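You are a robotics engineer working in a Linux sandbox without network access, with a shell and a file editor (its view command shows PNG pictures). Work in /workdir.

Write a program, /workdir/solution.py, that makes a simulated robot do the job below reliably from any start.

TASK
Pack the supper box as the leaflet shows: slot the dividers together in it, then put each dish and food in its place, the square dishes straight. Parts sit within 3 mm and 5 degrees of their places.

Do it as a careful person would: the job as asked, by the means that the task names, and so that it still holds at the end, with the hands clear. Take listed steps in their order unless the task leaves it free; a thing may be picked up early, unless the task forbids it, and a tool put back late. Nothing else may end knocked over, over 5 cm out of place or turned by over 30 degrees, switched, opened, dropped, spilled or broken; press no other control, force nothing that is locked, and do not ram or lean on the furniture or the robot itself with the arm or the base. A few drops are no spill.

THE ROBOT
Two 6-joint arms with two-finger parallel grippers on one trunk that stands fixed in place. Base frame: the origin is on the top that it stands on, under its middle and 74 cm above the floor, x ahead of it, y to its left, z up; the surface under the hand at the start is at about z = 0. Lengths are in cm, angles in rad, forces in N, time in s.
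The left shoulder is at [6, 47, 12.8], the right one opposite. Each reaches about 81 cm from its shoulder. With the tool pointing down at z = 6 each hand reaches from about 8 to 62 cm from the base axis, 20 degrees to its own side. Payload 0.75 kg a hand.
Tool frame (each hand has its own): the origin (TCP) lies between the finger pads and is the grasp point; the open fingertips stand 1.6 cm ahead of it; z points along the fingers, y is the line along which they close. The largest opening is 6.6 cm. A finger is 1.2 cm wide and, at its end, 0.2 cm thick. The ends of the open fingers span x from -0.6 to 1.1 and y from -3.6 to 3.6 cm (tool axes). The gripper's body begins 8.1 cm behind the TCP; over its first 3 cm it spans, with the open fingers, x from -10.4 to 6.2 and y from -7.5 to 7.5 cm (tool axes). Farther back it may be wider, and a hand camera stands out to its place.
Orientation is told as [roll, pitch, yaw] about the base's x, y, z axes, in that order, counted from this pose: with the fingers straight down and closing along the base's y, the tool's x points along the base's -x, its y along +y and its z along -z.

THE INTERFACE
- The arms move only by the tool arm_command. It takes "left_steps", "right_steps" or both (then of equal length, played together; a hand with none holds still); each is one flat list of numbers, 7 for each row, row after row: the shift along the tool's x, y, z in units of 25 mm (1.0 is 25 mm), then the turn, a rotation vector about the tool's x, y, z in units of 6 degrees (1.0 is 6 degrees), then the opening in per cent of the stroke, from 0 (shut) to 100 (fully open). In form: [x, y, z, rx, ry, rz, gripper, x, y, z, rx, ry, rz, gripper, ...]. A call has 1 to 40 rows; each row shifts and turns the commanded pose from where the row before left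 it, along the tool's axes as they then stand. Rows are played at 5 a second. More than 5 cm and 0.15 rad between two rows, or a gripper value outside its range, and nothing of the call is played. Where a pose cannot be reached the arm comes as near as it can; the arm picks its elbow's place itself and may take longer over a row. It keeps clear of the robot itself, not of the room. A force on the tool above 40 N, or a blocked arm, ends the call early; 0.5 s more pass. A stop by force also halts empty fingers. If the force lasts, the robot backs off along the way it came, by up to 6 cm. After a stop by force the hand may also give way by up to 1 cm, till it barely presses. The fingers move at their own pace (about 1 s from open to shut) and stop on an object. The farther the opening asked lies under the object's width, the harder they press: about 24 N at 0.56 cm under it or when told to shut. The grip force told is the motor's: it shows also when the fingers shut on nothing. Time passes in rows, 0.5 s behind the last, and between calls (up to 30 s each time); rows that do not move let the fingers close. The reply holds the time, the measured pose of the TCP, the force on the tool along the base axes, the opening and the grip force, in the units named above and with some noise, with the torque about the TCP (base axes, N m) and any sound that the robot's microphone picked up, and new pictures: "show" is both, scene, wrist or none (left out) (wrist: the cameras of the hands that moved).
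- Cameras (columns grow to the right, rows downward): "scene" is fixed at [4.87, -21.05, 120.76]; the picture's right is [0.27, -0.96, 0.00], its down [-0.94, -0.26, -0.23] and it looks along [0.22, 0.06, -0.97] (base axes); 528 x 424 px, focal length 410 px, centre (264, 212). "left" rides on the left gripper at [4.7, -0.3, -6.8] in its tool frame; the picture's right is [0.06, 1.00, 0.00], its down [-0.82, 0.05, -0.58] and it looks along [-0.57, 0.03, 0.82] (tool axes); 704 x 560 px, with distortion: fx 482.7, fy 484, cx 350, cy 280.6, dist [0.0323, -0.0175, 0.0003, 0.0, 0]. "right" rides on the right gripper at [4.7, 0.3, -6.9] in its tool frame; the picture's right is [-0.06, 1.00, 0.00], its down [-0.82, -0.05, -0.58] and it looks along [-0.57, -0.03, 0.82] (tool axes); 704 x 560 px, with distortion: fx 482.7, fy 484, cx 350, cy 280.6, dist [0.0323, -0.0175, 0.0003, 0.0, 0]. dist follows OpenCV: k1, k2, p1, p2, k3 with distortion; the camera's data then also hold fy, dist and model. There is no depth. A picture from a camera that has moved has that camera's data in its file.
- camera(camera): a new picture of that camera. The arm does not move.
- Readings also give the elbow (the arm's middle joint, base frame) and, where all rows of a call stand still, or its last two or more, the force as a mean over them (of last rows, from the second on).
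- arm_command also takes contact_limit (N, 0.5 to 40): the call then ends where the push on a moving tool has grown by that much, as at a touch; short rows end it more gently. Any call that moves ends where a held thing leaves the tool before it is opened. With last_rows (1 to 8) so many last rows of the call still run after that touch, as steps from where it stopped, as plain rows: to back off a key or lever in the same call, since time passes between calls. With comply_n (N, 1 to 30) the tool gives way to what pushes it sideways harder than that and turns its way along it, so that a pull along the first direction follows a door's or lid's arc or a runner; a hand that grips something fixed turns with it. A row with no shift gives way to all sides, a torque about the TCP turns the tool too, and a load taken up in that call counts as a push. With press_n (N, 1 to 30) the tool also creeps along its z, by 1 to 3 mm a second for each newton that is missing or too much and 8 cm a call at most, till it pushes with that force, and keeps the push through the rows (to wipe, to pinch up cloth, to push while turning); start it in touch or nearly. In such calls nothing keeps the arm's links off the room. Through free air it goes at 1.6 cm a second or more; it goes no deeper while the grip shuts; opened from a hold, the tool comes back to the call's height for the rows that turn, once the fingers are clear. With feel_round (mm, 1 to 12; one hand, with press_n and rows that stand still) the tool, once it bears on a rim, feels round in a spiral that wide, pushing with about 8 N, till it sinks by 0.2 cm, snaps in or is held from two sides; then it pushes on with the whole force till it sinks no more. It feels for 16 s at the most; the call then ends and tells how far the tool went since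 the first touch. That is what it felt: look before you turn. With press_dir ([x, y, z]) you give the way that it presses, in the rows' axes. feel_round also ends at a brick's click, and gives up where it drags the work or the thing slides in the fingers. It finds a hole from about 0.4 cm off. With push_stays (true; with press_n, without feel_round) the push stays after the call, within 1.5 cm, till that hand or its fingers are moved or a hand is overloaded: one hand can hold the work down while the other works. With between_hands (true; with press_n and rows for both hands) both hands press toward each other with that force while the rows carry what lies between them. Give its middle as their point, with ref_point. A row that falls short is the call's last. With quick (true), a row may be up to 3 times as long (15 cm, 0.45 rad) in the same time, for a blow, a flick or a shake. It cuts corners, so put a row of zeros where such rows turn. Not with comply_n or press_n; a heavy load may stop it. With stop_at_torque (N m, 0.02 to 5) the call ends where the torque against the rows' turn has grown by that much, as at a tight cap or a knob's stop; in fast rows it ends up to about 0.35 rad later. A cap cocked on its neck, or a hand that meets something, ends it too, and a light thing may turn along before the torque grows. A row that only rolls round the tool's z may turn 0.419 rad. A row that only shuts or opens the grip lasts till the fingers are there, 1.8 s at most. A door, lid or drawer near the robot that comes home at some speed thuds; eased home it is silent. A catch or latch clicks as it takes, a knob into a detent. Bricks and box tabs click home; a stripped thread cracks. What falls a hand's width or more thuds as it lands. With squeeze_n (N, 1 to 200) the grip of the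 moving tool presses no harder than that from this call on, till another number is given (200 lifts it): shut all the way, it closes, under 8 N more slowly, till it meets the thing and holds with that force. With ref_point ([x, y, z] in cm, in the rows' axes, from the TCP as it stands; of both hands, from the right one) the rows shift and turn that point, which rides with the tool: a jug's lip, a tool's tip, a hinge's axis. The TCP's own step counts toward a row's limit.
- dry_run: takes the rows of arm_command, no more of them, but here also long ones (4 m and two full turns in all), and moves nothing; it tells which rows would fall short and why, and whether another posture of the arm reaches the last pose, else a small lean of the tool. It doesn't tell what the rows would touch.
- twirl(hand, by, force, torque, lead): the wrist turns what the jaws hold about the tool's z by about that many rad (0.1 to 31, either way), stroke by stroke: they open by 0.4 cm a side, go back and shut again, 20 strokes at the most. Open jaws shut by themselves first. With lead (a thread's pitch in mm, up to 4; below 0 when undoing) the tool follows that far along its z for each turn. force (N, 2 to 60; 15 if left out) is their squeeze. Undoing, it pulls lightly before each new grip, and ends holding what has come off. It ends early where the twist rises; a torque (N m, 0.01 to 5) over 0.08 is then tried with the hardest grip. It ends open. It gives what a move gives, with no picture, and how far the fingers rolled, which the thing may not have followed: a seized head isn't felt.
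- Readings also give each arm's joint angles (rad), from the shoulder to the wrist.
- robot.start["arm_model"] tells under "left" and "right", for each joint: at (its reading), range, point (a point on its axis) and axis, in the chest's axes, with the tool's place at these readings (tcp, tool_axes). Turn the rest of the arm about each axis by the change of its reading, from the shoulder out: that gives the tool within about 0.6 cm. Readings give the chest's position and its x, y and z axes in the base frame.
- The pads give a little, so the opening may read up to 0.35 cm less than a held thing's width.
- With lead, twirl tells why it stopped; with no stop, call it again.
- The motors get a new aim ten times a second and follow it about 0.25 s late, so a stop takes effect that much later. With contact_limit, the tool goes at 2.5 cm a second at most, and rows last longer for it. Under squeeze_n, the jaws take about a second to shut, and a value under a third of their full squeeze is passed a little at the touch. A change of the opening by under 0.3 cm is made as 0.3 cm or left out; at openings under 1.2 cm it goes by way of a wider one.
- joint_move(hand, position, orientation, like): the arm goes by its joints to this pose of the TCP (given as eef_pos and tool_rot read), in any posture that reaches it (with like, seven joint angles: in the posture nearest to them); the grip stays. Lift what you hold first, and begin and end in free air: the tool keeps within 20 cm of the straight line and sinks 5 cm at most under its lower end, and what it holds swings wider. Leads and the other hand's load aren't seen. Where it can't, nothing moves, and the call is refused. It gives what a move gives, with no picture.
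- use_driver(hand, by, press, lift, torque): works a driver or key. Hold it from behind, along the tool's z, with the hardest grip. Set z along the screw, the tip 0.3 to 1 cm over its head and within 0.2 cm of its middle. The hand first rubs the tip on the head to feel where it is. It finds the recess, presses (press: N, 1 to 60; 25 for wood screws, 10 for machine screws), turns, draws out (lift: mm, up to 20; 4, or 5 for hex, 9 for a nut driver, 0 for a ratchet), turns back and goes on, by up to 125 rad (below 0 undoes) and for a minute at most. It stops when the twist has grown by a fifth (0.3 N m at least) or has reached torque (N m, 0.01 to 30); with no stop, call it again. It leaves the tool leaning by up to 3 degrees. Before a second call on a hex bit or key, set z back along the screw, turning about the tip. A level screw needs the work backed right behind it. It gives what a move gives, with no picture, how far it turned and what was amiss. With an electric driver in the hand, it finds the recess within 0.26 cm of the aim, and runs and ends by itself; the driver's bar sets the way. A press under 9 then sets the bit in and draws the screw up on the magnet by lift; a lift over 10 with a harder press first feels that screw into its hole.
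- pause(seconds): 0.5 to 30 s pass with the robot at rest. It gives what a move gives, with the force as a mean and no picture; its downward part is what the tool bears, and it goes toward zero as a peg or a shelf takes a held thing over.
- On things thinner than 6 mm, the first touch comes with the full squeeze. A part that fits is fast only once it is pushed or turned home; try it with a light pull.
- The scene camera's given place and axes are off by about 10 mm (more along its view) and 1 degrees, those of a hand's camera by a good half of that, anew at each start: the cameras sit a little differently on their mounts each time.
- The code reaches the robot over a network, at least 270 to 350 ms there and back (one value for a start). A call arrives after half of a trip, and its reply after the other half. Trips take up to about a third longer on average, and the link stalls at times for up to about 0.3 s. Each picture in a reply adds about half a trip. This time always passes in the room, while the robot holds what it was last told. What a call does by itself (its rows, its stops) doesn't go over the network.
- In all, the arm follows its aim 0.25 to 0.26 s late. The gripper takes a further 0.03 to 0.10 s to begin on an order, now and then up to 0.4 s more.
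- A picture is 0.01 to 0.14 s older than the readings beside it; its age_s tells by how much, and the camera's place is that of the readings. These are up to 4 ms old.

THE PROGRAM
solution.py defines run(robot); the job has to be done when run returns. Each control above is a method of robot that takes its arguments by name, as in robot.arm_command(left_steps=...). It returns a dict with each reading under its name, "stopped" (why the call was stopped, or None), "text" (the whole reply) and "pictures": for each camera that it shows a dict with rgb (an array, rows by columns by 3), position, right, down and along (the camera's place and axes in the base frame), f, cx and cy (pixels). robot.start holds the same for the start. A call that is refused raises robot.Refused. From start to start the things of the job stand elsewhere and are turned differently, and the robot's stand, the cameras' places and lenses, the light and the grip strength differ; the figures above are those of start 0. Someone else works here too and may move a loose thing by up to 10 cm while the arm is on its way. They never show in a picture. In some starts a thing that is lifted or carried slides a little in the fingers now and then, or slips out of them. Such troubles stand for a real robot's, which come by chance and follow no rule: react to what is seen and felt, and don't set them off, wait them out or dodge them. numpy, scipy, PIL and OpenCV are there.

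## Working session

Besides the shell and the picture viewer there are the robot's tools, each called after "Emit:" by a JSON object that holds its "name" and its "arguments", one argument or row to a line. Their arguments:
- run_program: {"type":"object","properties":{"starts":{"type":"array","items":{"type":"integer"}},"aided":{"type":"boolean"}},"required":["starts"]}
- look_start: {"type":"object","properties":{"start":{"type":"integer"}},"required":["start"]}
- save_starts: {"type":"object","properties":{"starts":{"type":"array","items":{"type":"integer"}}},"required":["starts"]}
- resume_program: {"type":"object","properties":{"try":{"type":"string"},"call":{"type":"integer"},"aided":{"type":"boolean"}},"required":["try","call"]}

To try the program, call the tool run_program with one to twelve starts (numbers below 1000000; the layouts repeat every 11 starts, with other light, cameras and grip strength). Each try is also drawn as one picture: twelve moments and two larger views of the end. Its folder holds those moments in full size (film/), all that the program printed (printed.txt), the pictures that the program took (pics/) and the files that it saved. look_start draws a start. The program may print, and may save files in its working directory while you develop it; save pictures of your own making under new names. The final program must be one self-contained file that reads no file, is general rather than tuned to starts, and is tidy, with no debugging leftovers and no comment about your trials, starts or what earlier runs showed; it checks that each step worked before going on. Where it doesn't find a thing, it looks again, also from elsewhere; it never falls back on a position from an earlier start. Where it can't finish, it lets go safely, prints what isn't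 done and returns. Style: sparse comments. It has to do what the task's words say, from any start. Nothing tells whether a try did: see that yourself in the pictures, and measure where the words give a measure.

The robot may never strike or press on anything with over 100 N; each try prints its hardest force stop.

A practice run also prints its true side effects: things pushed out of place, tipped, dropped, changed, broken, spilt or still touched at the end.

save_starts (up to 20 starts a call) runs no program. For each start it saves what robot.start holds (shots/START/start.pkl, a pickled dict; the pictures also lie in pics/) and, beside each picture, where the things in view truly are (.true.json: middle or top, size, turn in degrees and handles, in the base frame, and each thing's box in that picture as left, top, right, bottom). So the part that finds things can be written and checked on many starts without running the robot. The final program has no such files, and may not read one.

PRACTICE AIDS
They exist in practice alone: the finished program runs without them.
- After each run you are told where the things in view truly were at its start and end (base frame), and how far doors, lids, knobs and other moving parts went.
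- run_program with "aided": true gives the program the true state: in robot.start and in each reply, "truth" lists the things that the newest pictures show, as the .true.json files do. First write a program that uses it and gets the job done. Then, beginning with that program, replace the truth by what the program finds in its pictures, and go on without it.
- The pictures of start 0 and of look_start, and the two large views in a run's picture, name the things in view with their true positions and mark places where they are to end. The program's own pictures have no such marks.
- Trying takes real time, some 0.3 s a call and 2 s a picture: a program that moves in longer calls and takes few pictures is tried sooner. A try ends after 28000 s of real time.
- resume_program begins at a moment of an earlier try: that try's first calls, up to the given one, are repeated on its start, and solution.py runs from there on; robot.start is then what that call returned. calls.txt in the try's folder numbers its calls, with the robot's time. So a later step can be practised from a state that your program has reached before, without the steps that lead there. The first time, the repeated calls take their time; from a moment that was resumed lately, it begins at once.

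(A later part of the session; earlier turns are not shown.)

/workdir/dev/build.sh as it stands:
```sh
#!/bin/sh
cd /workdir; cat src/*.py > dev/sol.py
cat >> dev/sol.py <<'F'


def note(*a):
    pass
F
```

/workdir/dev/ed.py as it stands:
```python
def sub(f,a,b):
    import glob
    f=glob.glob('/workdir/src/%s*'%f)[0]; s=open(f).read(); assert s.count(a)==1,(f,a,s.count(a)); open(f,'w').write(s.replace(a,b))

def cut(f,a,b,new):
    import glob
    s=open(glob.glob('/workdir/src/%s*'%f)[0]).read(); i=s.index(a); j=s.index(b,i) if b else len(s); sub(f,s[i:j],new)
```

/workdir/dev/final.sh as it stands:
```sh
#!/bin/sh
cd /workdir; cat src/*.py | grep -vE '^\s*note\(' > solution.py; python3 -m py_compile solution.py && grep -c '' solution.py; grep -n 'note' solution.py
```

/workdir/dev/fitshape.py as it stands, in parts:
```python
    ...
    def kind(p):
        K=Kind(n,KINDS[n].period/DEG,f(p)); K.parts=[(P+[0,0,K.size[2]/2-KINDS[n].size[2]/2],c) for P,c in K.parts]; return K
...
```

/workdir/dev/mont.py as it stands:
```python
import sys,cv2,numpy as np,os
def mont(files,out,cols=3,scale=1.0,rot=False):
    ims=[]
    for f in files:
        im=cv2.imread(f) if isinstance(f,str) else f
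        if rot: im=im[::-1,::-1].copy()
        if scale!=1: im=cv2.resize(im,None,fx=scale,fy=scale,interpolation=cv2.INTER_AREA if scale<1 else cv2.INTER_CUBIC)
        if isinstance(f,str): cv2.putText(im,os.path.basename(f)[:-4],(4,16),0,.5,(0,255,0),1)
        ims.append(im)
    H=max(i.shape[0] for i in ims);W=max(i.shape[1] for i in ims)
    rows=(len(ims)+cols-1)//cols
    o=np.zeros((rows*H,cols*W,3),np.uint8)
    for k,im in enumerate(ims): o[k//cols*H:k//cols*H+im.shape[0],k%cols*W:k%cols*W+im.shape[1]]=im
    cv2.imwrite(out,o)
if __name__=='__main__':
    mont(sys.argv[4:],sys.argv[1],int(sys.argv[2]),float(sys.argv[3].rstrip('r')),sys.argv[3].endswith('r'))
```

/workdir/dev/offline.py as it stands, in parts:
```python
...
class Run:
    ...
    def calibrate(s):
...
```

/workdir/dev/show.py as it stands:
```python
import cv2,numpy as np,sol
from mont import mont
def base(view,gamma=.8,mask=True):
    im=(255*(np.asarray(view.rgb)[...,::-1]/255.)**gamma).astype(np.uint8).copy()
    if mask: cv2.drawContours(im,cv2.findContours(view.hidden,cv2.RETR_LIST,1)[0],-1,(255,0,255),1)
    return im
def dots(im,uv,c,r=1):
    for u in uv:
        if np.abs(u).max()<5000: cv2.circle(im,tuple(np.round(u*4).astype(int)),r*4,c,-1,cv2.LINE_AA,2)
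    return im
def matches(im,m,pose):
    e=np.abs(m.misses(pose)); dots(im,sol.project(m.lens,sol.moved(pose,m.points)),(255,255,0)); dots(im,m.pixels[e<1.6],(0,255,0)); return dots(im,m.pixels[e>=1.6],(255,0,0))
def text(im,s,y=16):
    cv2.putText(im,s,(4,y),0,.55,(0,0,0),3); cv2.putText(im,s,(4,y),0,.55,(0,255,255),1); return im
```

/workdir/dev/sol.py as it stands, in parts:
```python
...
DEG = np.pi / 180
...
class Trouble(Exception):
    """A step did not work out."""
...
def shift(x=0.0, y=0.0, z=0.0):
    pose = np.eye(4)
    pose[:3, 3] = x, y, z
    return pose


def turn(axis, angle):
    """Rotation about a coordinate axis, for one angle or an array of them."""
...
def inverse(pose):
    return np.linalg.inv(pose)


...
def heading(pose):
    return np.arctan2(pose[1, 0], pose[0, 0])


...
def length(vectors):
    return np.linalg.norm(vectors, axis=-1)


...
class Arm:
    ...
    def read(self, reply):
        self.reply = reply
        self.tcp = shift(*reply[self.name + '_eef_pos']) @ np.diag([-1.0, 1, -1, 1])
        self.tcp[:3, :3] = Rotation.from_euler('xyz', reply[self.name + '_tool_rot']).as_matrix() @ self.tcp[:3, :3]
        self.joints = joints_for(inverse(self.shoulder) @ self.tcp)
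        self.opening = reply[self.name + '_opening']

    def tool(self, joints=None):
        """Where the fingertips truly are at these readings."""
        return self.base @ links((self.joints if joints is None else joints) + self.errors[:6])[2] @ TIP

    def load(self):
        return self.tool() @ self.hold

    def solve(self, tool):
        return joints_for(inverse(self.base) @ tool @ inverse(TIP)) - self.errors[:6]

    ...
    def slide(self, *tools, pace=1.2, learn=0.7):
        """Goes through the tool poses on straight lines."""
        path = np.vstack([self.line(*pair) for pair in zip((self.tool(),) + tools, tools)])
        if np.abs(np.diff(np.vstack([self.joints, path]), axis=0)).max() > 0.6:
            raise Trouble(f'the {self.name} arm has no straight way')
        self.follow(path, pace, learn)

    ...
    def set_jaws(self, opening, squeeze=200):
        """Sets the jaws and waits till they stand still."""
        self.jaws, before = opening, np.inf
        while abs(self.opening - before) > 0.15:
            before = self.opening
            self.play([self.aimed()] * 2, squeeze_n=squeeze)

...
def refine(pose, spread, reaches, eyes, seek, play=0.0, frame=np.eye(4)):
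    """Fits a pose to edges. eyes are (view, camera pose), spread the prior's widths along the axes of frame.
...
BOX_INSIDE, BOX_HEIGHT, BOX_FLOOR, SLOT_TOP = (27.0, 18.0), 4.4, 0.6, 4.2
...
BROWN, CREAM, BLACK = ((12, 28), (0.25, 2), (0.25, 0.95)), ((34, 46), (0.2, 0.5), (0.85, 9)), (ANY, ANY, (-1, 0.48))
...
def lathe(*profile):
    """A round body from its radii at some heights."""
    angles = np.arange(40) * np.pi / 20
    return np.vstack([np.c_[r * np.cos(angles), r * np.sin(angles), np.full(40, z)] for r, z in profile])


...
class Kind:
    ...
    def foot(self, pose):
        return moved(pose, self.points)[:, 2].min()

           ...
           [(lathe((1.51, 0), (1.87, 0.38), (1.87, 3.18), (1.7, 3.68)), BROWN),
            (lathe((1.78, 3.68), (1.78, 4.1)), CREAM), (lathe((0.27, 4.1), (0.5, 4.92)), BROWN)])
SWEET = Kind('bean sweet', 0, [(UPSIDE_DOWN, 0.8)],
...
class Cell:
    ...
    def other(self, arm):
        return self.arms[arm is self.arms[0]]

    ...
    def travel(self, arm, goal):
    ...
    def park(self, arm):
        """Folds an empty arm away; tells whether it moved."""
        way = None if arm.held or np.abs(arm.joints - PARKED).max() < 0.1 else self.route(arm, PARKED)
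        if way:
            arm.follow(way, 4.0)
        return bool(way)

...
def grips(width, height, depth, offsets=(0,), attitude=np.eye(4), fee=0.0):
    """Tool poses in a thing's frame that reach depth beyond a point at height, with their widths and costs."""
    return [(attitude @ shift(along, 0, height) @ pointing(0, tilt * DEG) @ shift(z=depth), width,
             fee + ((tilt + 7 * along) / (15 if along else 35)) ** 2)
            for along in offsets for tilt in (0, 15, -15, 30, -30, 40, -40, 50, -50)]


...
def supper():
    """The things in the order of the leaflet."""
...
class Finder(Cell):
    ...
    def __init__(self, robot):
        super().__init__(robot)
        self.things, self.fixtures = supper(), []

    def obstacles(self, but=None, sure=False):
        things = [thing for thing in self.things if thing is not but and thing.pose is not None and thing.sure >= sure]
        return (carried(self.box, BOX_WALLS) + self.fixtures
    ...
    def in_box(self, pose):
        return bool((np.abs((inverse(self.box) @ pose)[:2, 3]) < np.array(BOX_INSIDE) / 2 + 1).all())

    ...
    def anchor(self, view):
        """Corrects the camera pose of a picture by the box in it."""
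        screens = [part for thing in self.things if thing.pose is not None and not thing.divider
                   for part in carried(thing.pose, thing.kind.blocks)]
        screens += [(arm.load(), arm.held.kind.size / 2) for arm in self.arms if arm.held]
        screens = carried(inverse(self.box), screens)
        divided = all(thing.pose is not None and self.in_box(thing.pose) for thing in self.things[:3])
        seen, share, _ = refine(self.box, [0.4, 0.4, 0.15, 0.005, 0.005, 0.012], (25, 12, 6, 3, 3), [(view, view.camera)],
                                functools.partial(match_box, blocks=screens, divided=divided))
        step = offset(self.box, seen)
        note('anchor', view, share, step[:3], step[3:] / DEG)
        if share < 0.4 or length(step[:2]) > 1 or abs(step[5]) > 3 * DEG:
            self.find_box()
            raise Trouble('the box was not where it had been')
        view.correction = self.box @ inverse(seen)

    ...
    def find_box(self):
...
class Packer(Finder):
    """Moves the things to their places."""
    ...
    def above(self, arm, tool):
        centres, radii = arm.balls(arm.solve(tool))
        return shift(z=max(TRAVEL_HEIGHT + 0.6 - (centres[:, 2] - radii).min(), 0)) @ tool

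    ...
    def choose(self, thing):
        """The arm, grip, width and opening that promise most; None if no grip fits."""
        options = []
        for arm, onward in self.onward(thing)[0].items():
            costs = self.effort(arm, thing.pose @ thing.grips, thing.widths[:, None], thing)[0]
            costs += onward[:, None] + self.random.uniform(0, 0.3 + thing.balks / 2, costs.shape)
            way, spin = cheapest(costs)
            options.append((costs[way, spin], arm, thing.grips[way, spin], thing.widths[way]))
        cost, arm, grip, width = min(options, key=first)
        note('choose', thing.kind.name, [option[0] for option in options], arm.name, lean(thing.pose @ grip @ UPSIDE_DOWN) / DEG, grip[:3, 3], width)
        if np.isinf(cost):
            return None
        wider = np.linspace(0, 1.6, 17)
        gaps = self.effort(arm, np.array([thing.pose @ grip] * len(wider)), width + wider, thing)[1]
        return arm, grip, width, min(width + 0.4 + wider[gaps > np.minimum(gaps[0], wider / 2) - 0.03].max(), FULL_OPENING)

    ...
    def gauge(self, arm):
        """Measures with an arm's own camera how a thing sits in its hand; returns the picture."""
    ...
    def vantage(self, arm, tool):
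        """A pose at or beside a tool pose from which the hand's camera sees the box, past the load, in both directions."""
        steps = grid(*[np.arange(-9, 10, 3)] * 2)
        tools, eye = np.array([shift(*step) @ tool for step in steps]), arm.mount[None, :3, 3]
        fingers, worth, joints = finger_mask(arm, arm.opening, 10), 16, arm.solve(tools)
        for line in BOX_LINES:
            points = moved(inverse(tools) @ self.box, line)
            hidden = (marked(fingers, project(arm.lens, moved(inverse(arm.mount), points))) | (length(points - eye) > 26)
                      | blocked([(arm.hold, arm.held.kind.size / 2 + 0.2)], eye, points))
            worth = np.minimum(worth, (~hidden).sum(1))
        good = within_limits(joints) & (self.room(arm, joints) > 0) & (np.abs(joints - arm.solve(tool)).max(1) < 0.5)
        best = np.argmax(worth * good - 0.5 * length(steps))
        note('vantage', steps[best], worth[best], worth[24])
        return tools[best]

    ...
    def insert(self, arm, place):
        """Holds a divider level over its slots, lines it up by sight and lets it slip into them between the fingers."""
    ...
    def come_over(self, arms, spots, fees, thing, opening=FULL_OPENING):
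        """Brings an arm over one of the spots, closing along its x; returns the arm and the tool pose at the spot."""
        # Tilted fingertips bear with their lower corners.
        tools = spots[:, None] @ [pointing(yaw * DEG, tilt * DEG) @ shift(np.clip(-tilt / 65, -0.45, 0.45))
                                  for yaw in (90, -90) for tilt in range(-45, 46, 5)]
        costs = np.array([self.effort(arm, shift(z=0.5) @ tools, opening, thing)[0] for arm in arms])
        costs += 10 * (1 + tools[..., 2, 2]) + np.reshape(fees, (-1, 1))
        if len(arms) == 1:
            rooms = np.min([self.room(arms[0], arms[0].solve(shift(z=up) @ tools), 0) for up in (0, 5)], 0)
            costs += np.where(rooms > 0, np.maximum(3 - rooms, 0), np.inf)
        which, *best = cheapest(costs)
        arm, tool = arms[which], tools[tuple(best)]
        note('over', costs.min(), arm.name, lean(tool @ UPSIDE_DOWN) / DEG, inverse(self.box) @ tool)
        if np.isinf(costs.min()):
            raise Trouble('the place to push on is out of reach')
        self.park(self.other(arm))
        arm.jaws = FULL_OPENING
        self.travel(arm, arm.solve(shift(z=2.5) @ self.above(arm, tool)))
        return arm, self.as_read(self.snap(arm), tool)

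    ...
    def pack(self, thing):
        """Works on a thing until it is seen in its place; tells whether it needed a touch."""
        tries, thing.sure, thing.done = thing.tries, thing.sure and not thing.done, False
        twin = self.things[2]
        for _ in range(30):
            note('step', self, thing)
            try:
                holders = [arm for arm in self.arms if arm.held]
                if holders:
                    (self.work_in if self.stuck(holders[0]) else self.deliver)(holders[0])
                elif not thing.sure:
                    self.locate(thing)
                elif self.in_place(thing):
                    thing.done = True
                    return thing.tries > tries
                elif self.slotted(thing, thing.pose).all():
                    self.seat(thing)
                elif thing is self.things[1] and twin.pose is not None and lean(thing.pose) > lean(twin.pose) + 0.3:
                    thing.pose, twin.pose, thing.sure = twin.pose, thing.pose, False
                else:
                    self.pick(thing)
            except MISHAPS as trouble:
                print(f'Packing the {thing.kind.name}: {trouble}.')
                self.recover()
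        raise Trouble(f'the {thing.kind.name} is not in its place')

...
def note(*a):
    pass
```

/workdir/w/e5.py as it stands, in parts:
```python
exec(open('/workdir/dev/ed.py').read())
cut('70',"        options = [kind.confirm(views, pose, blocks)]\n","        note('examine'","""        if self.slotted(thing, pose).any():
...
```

```bash
cd /workdir; python3 - <<'E'
exec(open('/workdir/dev/ed.py').read())
sub('50',"""(lathe((0.27, 4.1), (0.5, 4.92)), BROWN)])""","""(lathe((0.27, 4.1), (0.5, 4.92)), BROWN)],
           [(lathe((1.78, 4.1)), CREAM)])""")
E
sh dev/build.sh; python3 - <<'E'
import sys,glob,cv2,numpy as np
F=sorted(glob.glob('/workdir/runs/061_start129/pics/*.png'),key=lambda f:int(f.split('/')[-1].split('_')[0]))
F=F[-54:-18]
ims=[]
for f in F:
    im=cv2.resize(cv2.imread(f),(176,140)); cv2.putText(im,f.split('/')[-1][:-4],(2,12),0,0.4,(0,255,255),1); ims.append(im)
cv2.imwrite('/workdir/w/a.jpg',np.vstack([np.hstack(ims[k:k+9]) for k in range(0,36,9)]))
E
```

```text
(no output)
```

View /workdir/w/a.jpg

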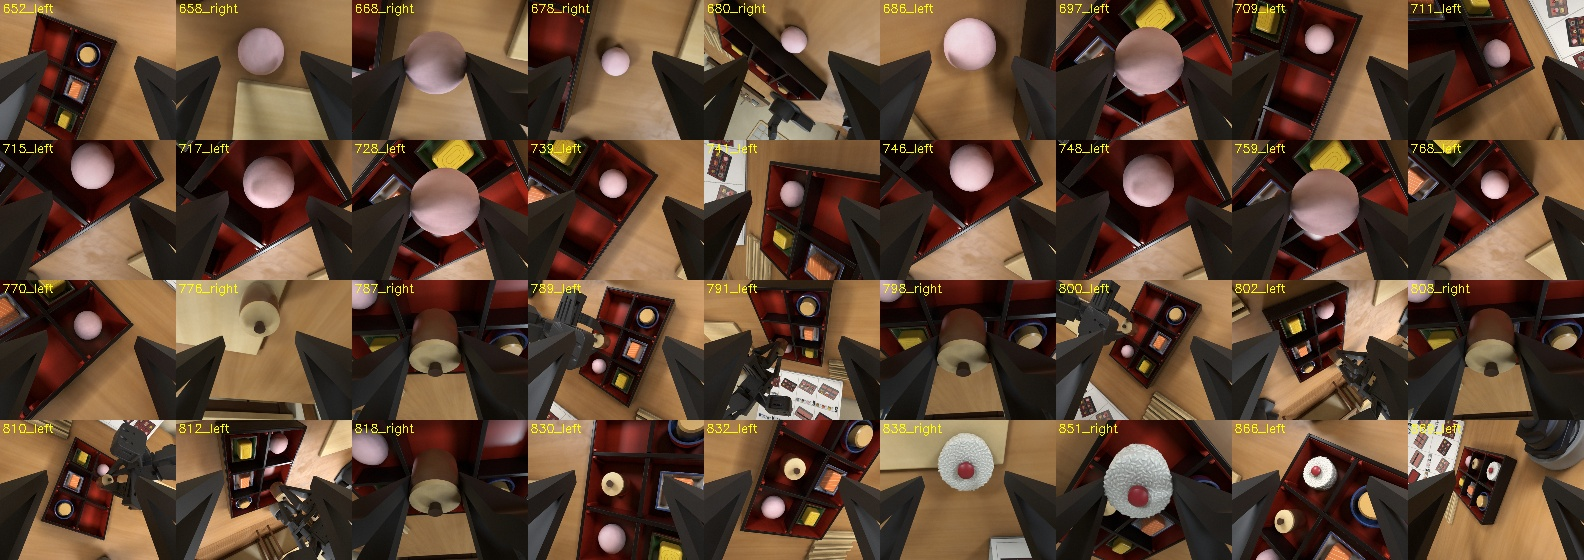

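Emit:
{"name": "save_starts", "arguments": {
  "starts": [129]
}}

```text
shots/129: start.pkl, pics/000_scene.true.json, pics/000_right.true.json, pics/000_left.true.json
```

```bash
cd /workdir; python3 - <<'E'
exec(open('/workdir/dev/ed.py').read())
sub('70',"""        self.things, self.fixtures = supper(), []
""","""        self.things, self.fixtures = supper(), []
        # Each picture that fails to show the box makes the next viewpoints vary more.
        self.doubts = 0
""")
sub('70',"""            self.find_box()
            raise Trouble('the box was not where it had been')""","""            self.doubts += 1
            self.find_box()
            raise Trouble('the box was not seen where it had been')""")
sub('80',"0.3 + thing.balks / 2, costs.shape","0.3 + (thing.balks + self.doubts) / 2, costs.shape")
sub('80',"np.argmax(worth * good - 0.5 * length(steps))","np.argmax((worth + self.random.uniform(0, 4 * self.doubts, len(steps))) * good - 0.5 * length(steps))")
sub('80',"costs += 10 * (1 + tools[..., 2, 2]) + np.reshape(fees, (-1, 1))","costs += 10 * (1 + tools[..., 2, 2]) + np.reshape(fees, (-1, 1)) + self.random.uniform(0, self.doubts / 2, costs.shape)")
sub('80',"        twin = self.things[2]\n","        twin, self.doubts = self.things[2], 0\n")
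E
sh dev/build.sh; cat > w/r129.py <<'E'
import sys; sys.path.insert(0,"/workdir/dev")
from offline import *
R=Run('061_start129'); R.calibrate(); p=R.p
b=p.box@shift(0,0,0); b=shift(1.9,4.6)@b@turn(Z,1*DEG); 
views=[R.view(n) for n in (768,770,830,832)]
p.box,sh,_=refine(b,[2,2,0,0,0,.1],(45,25,12,6,3,3),[(v,v.camera) for v in views],match_box,0.1); print(p.box[:2,3],heading(p.box)/DEG,sh)
for t in p.things[:10]: t.pose=p.box@t.place; t.sure=True; t.done=True
pot=p.things[10]; p.find_box=lambda:None
def nt(tag,*a):
    if tag=='anchor': print('   anchor',a[0].n,'%.2f'%a[1],a[2],a[3])
    if tag=='gauge': print('  gauge %.2f'%a[2],a[4],a[5])
    if tag=='vantage': print('  vantage',*a)
sol.note=nt
for c in (787,798,808,818):
    view=R.view(c,3.62); arm=view.arm; tool=arm.tool(); G=pot.grips[:9,0]; g=G[np.argmin(np.abs(G[:,2,0]-tool[2,0]))]
    arm.held,arm.hold,arm.width=pot,inverse(g),3.75; p.snap=lambda a:view; p.gauge(arm)
    try: p.anchor(view)
    except Trouble: pass
    print(c,(inverse(p.box)@arm.load())[:3,3])
    t=arm.tool(); t[:2,3]+=(p.box@pot.place-arm.load())[:2,3]; p.vantage(arm,t)
E
python3 w/r129.py | tail -n +4
```

```text
[25.22 11.86] -5.720763534597549 0.9581673306772909
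  gauge 0.84 [-0.13 -0.   -0.13] [-0.41  0.02  0.09]
   anchor 787 0.24 [ 0.04  0.04 -0.01] [-0.12 -0.04 -0.01]
787 [ 0.4  -2.22  8.89]
  vantage [0. 0.] 6 6
  gauge 0.80 [-0.12 -0.   -0.12] [-0.42  0.05 -0.2 ]
   anchor 798 0.32 [ 0.04 -0.02  0.01] [-0.02  0.16  0.13]
798 [ 0.12 -2.29 10.39]
  vantage [0. 0.] 13 13
  gauge 0.78 [-0.12 -0.   -0.12] [-0.43  0.06  0.14]
   anchor 808 0.28 [ 0.04  0.01 -0.03] [-0.05 -0.02  0.01]
808 [ 0.67 -2.02  9.8 ]
  vantage [0. 0.] 12 12
  gauge 0.77 [-0.13 -0.   -0.12] [-0.46  0.   -0.1 ]
   anchor 818 0.43 [ 0.02 -0.    0.01] [-0.01  0.13  0.14]
818 [ 0.31 -5.36 10.04]
  vantage [0. 0.] 12 12
```

```bash
cd /workdir; grep -E "deliver|choose" runs/060_start123/log.txt | cut -c1-110 | sed -n 7,16p; ls runs/060_start123/ck | sort -n | tr '\n' ' '
cat >> dev/harness.py <<'E'
def spill(plan):
    """dev only: plan maps a thing's number to the (x, y, yaw) off its place at which it is let fall from over the rim"""
    put=Packer.put
    def hooked(p,arm,place,gap):
        k=p.things.index(arm.held)
        if k in plan and p.in_box(place):
            x,y,yaw=plan.pop(k); kind=arm.held.kind; aim=shift(*p.box[:3,:3]@[x,y,0])@place@turn(Z,yaw); p.park(p.other(arm))
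            over=p.above(arm,aim@inverse(arm.hold)); p.travel(arm,arm.solve(over))
            arm.slide(shift(z=BOX_HEIGHT+0.9-kind.foot(aim))@aim@inverse(arm.hold)); sol.note('DROP',p.things[k],inverse(p.box)@arm.load())
            jaws=arm.jaws; arm.set_jaws(min(arm.width+2,6.6)); arm.jaws=jaws; raise Trouble('dropped')
        put(p,arm,place,gap)
    Packer.put=hooked
E
```

```text
337 t850 r861 deliver short divider left 1.66 0.24
431 t1080 r1063 choose green dish 4.63 2.26 right 0.48 [0. 0. 0.3] 5.60
441 t1102 r1078 deliver green dish right 5.37 -0.06
460 t1143 r1113 choose white dish 4.41 5.02 left 0.21 [0. 0. 0.3] 5.60
471 t1170 r1130 deliver white dish left inf -1.00
488 t1209 r1160 choose white dish 4.48 2.16 right 1.77 [0. 0. 0.3] 5.60
502 t1241 r1180 deliver white dish right 2.95 0.05
518 t1272 r1209 choose blue bowl 1.26 inf left 15.79 [-0.21 0. 0.48] 5.30
529 t1301 r1227 deliver blue bowl left 0.87 0.38
544 t1341 r1255 choose omelette inf 0.27 right 0.31 [0. 0. 0.05] 2.80
95.pkl 102.pkl 113.pkl 134.pkl 200.pkl 207.pkl 214.pkl 224.pkl 287.pkl 294.pkl 312.pkl 318.pkl 325.pkl 337.pkl 400.pkl 408.pkl 425.pkl 431.pkl 441.pkl 456.pkl 460.pkl 471.pkl 484.pkl 488.pkl 502.pkl 514.pkl 518.pkl 529.pkl 539.pkl 544.pkl 554.pkl 566.pkl 570.pkl 580.pkl 590.pkl 594.pkl 605.pkl 619.pkl 623.pkl 635.pkl 648.pkl 652.pkl 663.pkl 675.pkl 679.pkl 689.pkl 701.pkl 705.pkl 715.pkl 726.pkl 730.pkl 743.pkl 755.pkl 759.pkl 763.pkl 767.pkl 771.pkl 775.pkl 779.pkl 783.pkl 787.pkl 791.pkl 795.pkl 
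```

```bash
cd /workdir; cat > solution.py <<'E'
import sys; sys.path.insert(0,'/workdir/dev'); import harness
def run(robot):
    harness.spill({4:(-0.75,-0.9,0.03)})
    def body(p): p.pack(p.things[4])
    harness.go(robot,('060_start123',502),body,troubles=5,calls=200)
E
```

```text
(no output)
```

Emit:
{"name": "resume_program", "arguments": {
  "try": "060_start123",
  "call": 502,
  "aided": true
}}

```text
start 123: the program ran to its end; ended at 1370 s after 61 calls; force stops 0; side effects: none; picture: runs/064_start123/film.png
truly, at the start (base frame, cm): lacquer supper box middle [26.3, -14.7, 2.2], turned 177.0 degrees; long divider middle [47.5, 14.8, 2.4], turned -109.0 degrees; short divider middle [39.0, 17.7, 2.4], turned -109.0 degrees; short divider middle [43.3, 16.2, 2.4], turned -109.0 degrees; little blue bowl middle [12.7, 27.1, 1.3], turned -144.0 degrees; square white dish middle [28.1, 7.2, 0.9], turned 108.0 degrees; square green dish middle [12.4, 6.3, 0.9], turned 88.0 degrees; simmered radish round middle [20.9, -49.3, 1.6], turned -160.0 degrees; grilled salmon piece middle [49.4, -37.3, 1.2], turned 175.0 degrees; rolled omelette slice middle [45.2, -27.6, 1.2], turned -174.0 degrees; moulded rice cake middle [44.9, -55.5, 1.9], turned -159.0 degrees; lidded soy pot middle [25.7, -60.6, 1.9], turned 0.0 degrees; pink bean sweet middle [15.8, -36.0, 1.6], turned -152.0 degrees; food board middle [33.2, -44.8, 0.6], turned -91.0 degrees; pickled plums jar middle [68.9, 44.0, 4.3], turned -78.0 degrees; rice seasoning jar middle [67.7, 35.0, 4.8], turned -96.0 degrees
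truly, at the end (base frame, cm): lacquer supper box middle [26.3, -14.6, 2.2], turned 177.0 degrees; long divider middle [26.3, -14.6, 2.4], turned 177.0 degrees; short divider middle [30.8, -14.9, 2.4], turned -93.0 degrees; short divider middle [21.8, -14.3, 2.4], turned -93.0 degrees; little blue bowl middle [12.7, 27.1, 1.3], turned -144.0 degrees; square white dish middle [26.6, -10.0, 1.5], turned -4.0 degrees; square green dish middle [35.7, -10.4, 1.5], turned 87.0 degrees; simmered radish round middle [20.9, -49.3, 1.6], turned -160.0 degrees; moulded rice cake middle [44.9, -55.5, 1.9], turned -159.0 degrees; pink bean sweet middle [15.8, -36.0, 1.6], turned -152.0 degrees; food board middle [33.2, -44.8, 0.6], turned -91.0 degrees; leaflet middle [65.2, -13.3, 13.3], turned -93.0 degrees; divider rack middle [43.3, 16.2, 0.8], turned -109.0 degrees
```

```bash
cd /workdir; sh dev/final.sh >/dev/null; d=$(ls -d runs/062*); grep -vE " (swing|anchor|step|indish) " $d/log.txt | cut -c1-190
```

```text
ls: cannot access 'runs/062*': No such file or directory
grep: /log.txt: No such file or directory
```

```bash
cd /workdir; head -c 200 solution.py; grep -vE " (swing|anchor|step|indish) " runs/064_start123/log.txt | cut -c1-190
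```

```text
"""Packs the supper box: dividers, then dishes, then foods, as the leaflet shows.

Each arm first calibrates its joints and its camera on the rim of the box. Things are then
found by colour, located b502 t1241 r0 deliver white dish right 2.95 0.05
506 t1252 r6 DROP white dish <-0.65 3.68 5.98 y-88.3 t0.2>
508 t1254 r8 PRINT Packing the white dish: dropped.
515 t1272 r17 examine white dish 0.89 <25.95 -10.24 1.35 y-91.1 t0.4> TRUE d[-0. 0.03 0.15] y-0.8 t0
519 t1282 r23 examine white dish 0.89 <26.03 -10.30 1.50 y-91.2 t0.2> TRUE d[-0.08 -0. 0. ] y-0.7 t0
519 t1282 r23 miss white dish [ 0.96 -0.69 0.01] [0.19 0.05 1.67] 0
519 t1282 r23 choose white dish inf inf left 0.20 [0. 0. 0.3] 5.60
519 t1282 r23 over -9.38 right 0.00 <-0.69 3.69 1.12 y-178.3 t180.0>
523 t1290 r27 tow white dish [ 0.74 0.92 -0. ] 0.94
527 t1299 r31 settle right 0 [0.01 0.04 0.09]
529 t1303 r34 towed [ 0.02 0.09 0.07 0. -0. 0. ]
535 t1314 r42 examine white dish 0.93 <25.97 -9.39 1.56 y-92.1 t0.7> TRUE d[-0.04 0.05 -0.06] y0.2 t0
535 t1314 r42 miss white dish [ 0.03 -0.8 0.07] [0.41 0.51 0.82] 0
535 t1314 r42 choose white dish 13.58 4.55 right 0.65 [0. 0. 0.3] 5.60
541 t1328 r49 take white dish 0.56 1.00 <25.95 -9.41 1.58 y-91.9 t0.7> [ 0.04 0.02 -0.06 0.01 -0. 0. ] TRUE d[-0.04 0.08 -0.08] y-0.0 t0
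542 t1330 r49 settle right 0 [0.05 0.08 0.1 ]
545 t1334 r53 gripped 5.63 5.60 [ 0.06 -0.03 -0.01 0. 0. 0. ]
546 t1337 r55 deliver white dish right 1.88 0.12
546 t1337 r55 vantage [-3. 0.] 16 12
550 t1344 r60 gauge white dish 0.52 <23.83 -9.93 8.90 y-91.8 t1.6> [ 0.03 -0.03 0.05] [ 0.68 -0.03 0.28] TRUE d[-0.06 0.1 -0.1 ] y-0.2 t1
552 t1350 r64 settle right 0 [0.18 0.06 0.07]
553 t1352 r65 settle right 1 [0.02 0.09 0.12]
554 t1354 r66 settle right 2 [0.14 0.09 0.14]
555 t1356 r67 settle right 3 [0.06 0.03 0.12]
556 t1358 r68 put [ 0. 0.02 0.07 -0. 0. -0. ]
563 t1370 r76 examine white dish 0.91 <26.83 -9.47 1.57 y-93.4 t0.2> TRUE d[-0. 0. -0.07] y-0.5 t0
563 t1370 r76 miss white dish [0.04 0.06 0.08] [ 0.04 0.24 -0.47] 1
```

```bash
cd /workdir; sh dev/final.sh; cp solution.py w/solution_065.py; cp -r src w/src_065; awk 'length>130' solution.py; diff w/solution_061.py solution.py | grep -c '^>'
```

```text
1972
1365:        """Calibrates, then notes where everything seems to be."""
50
```

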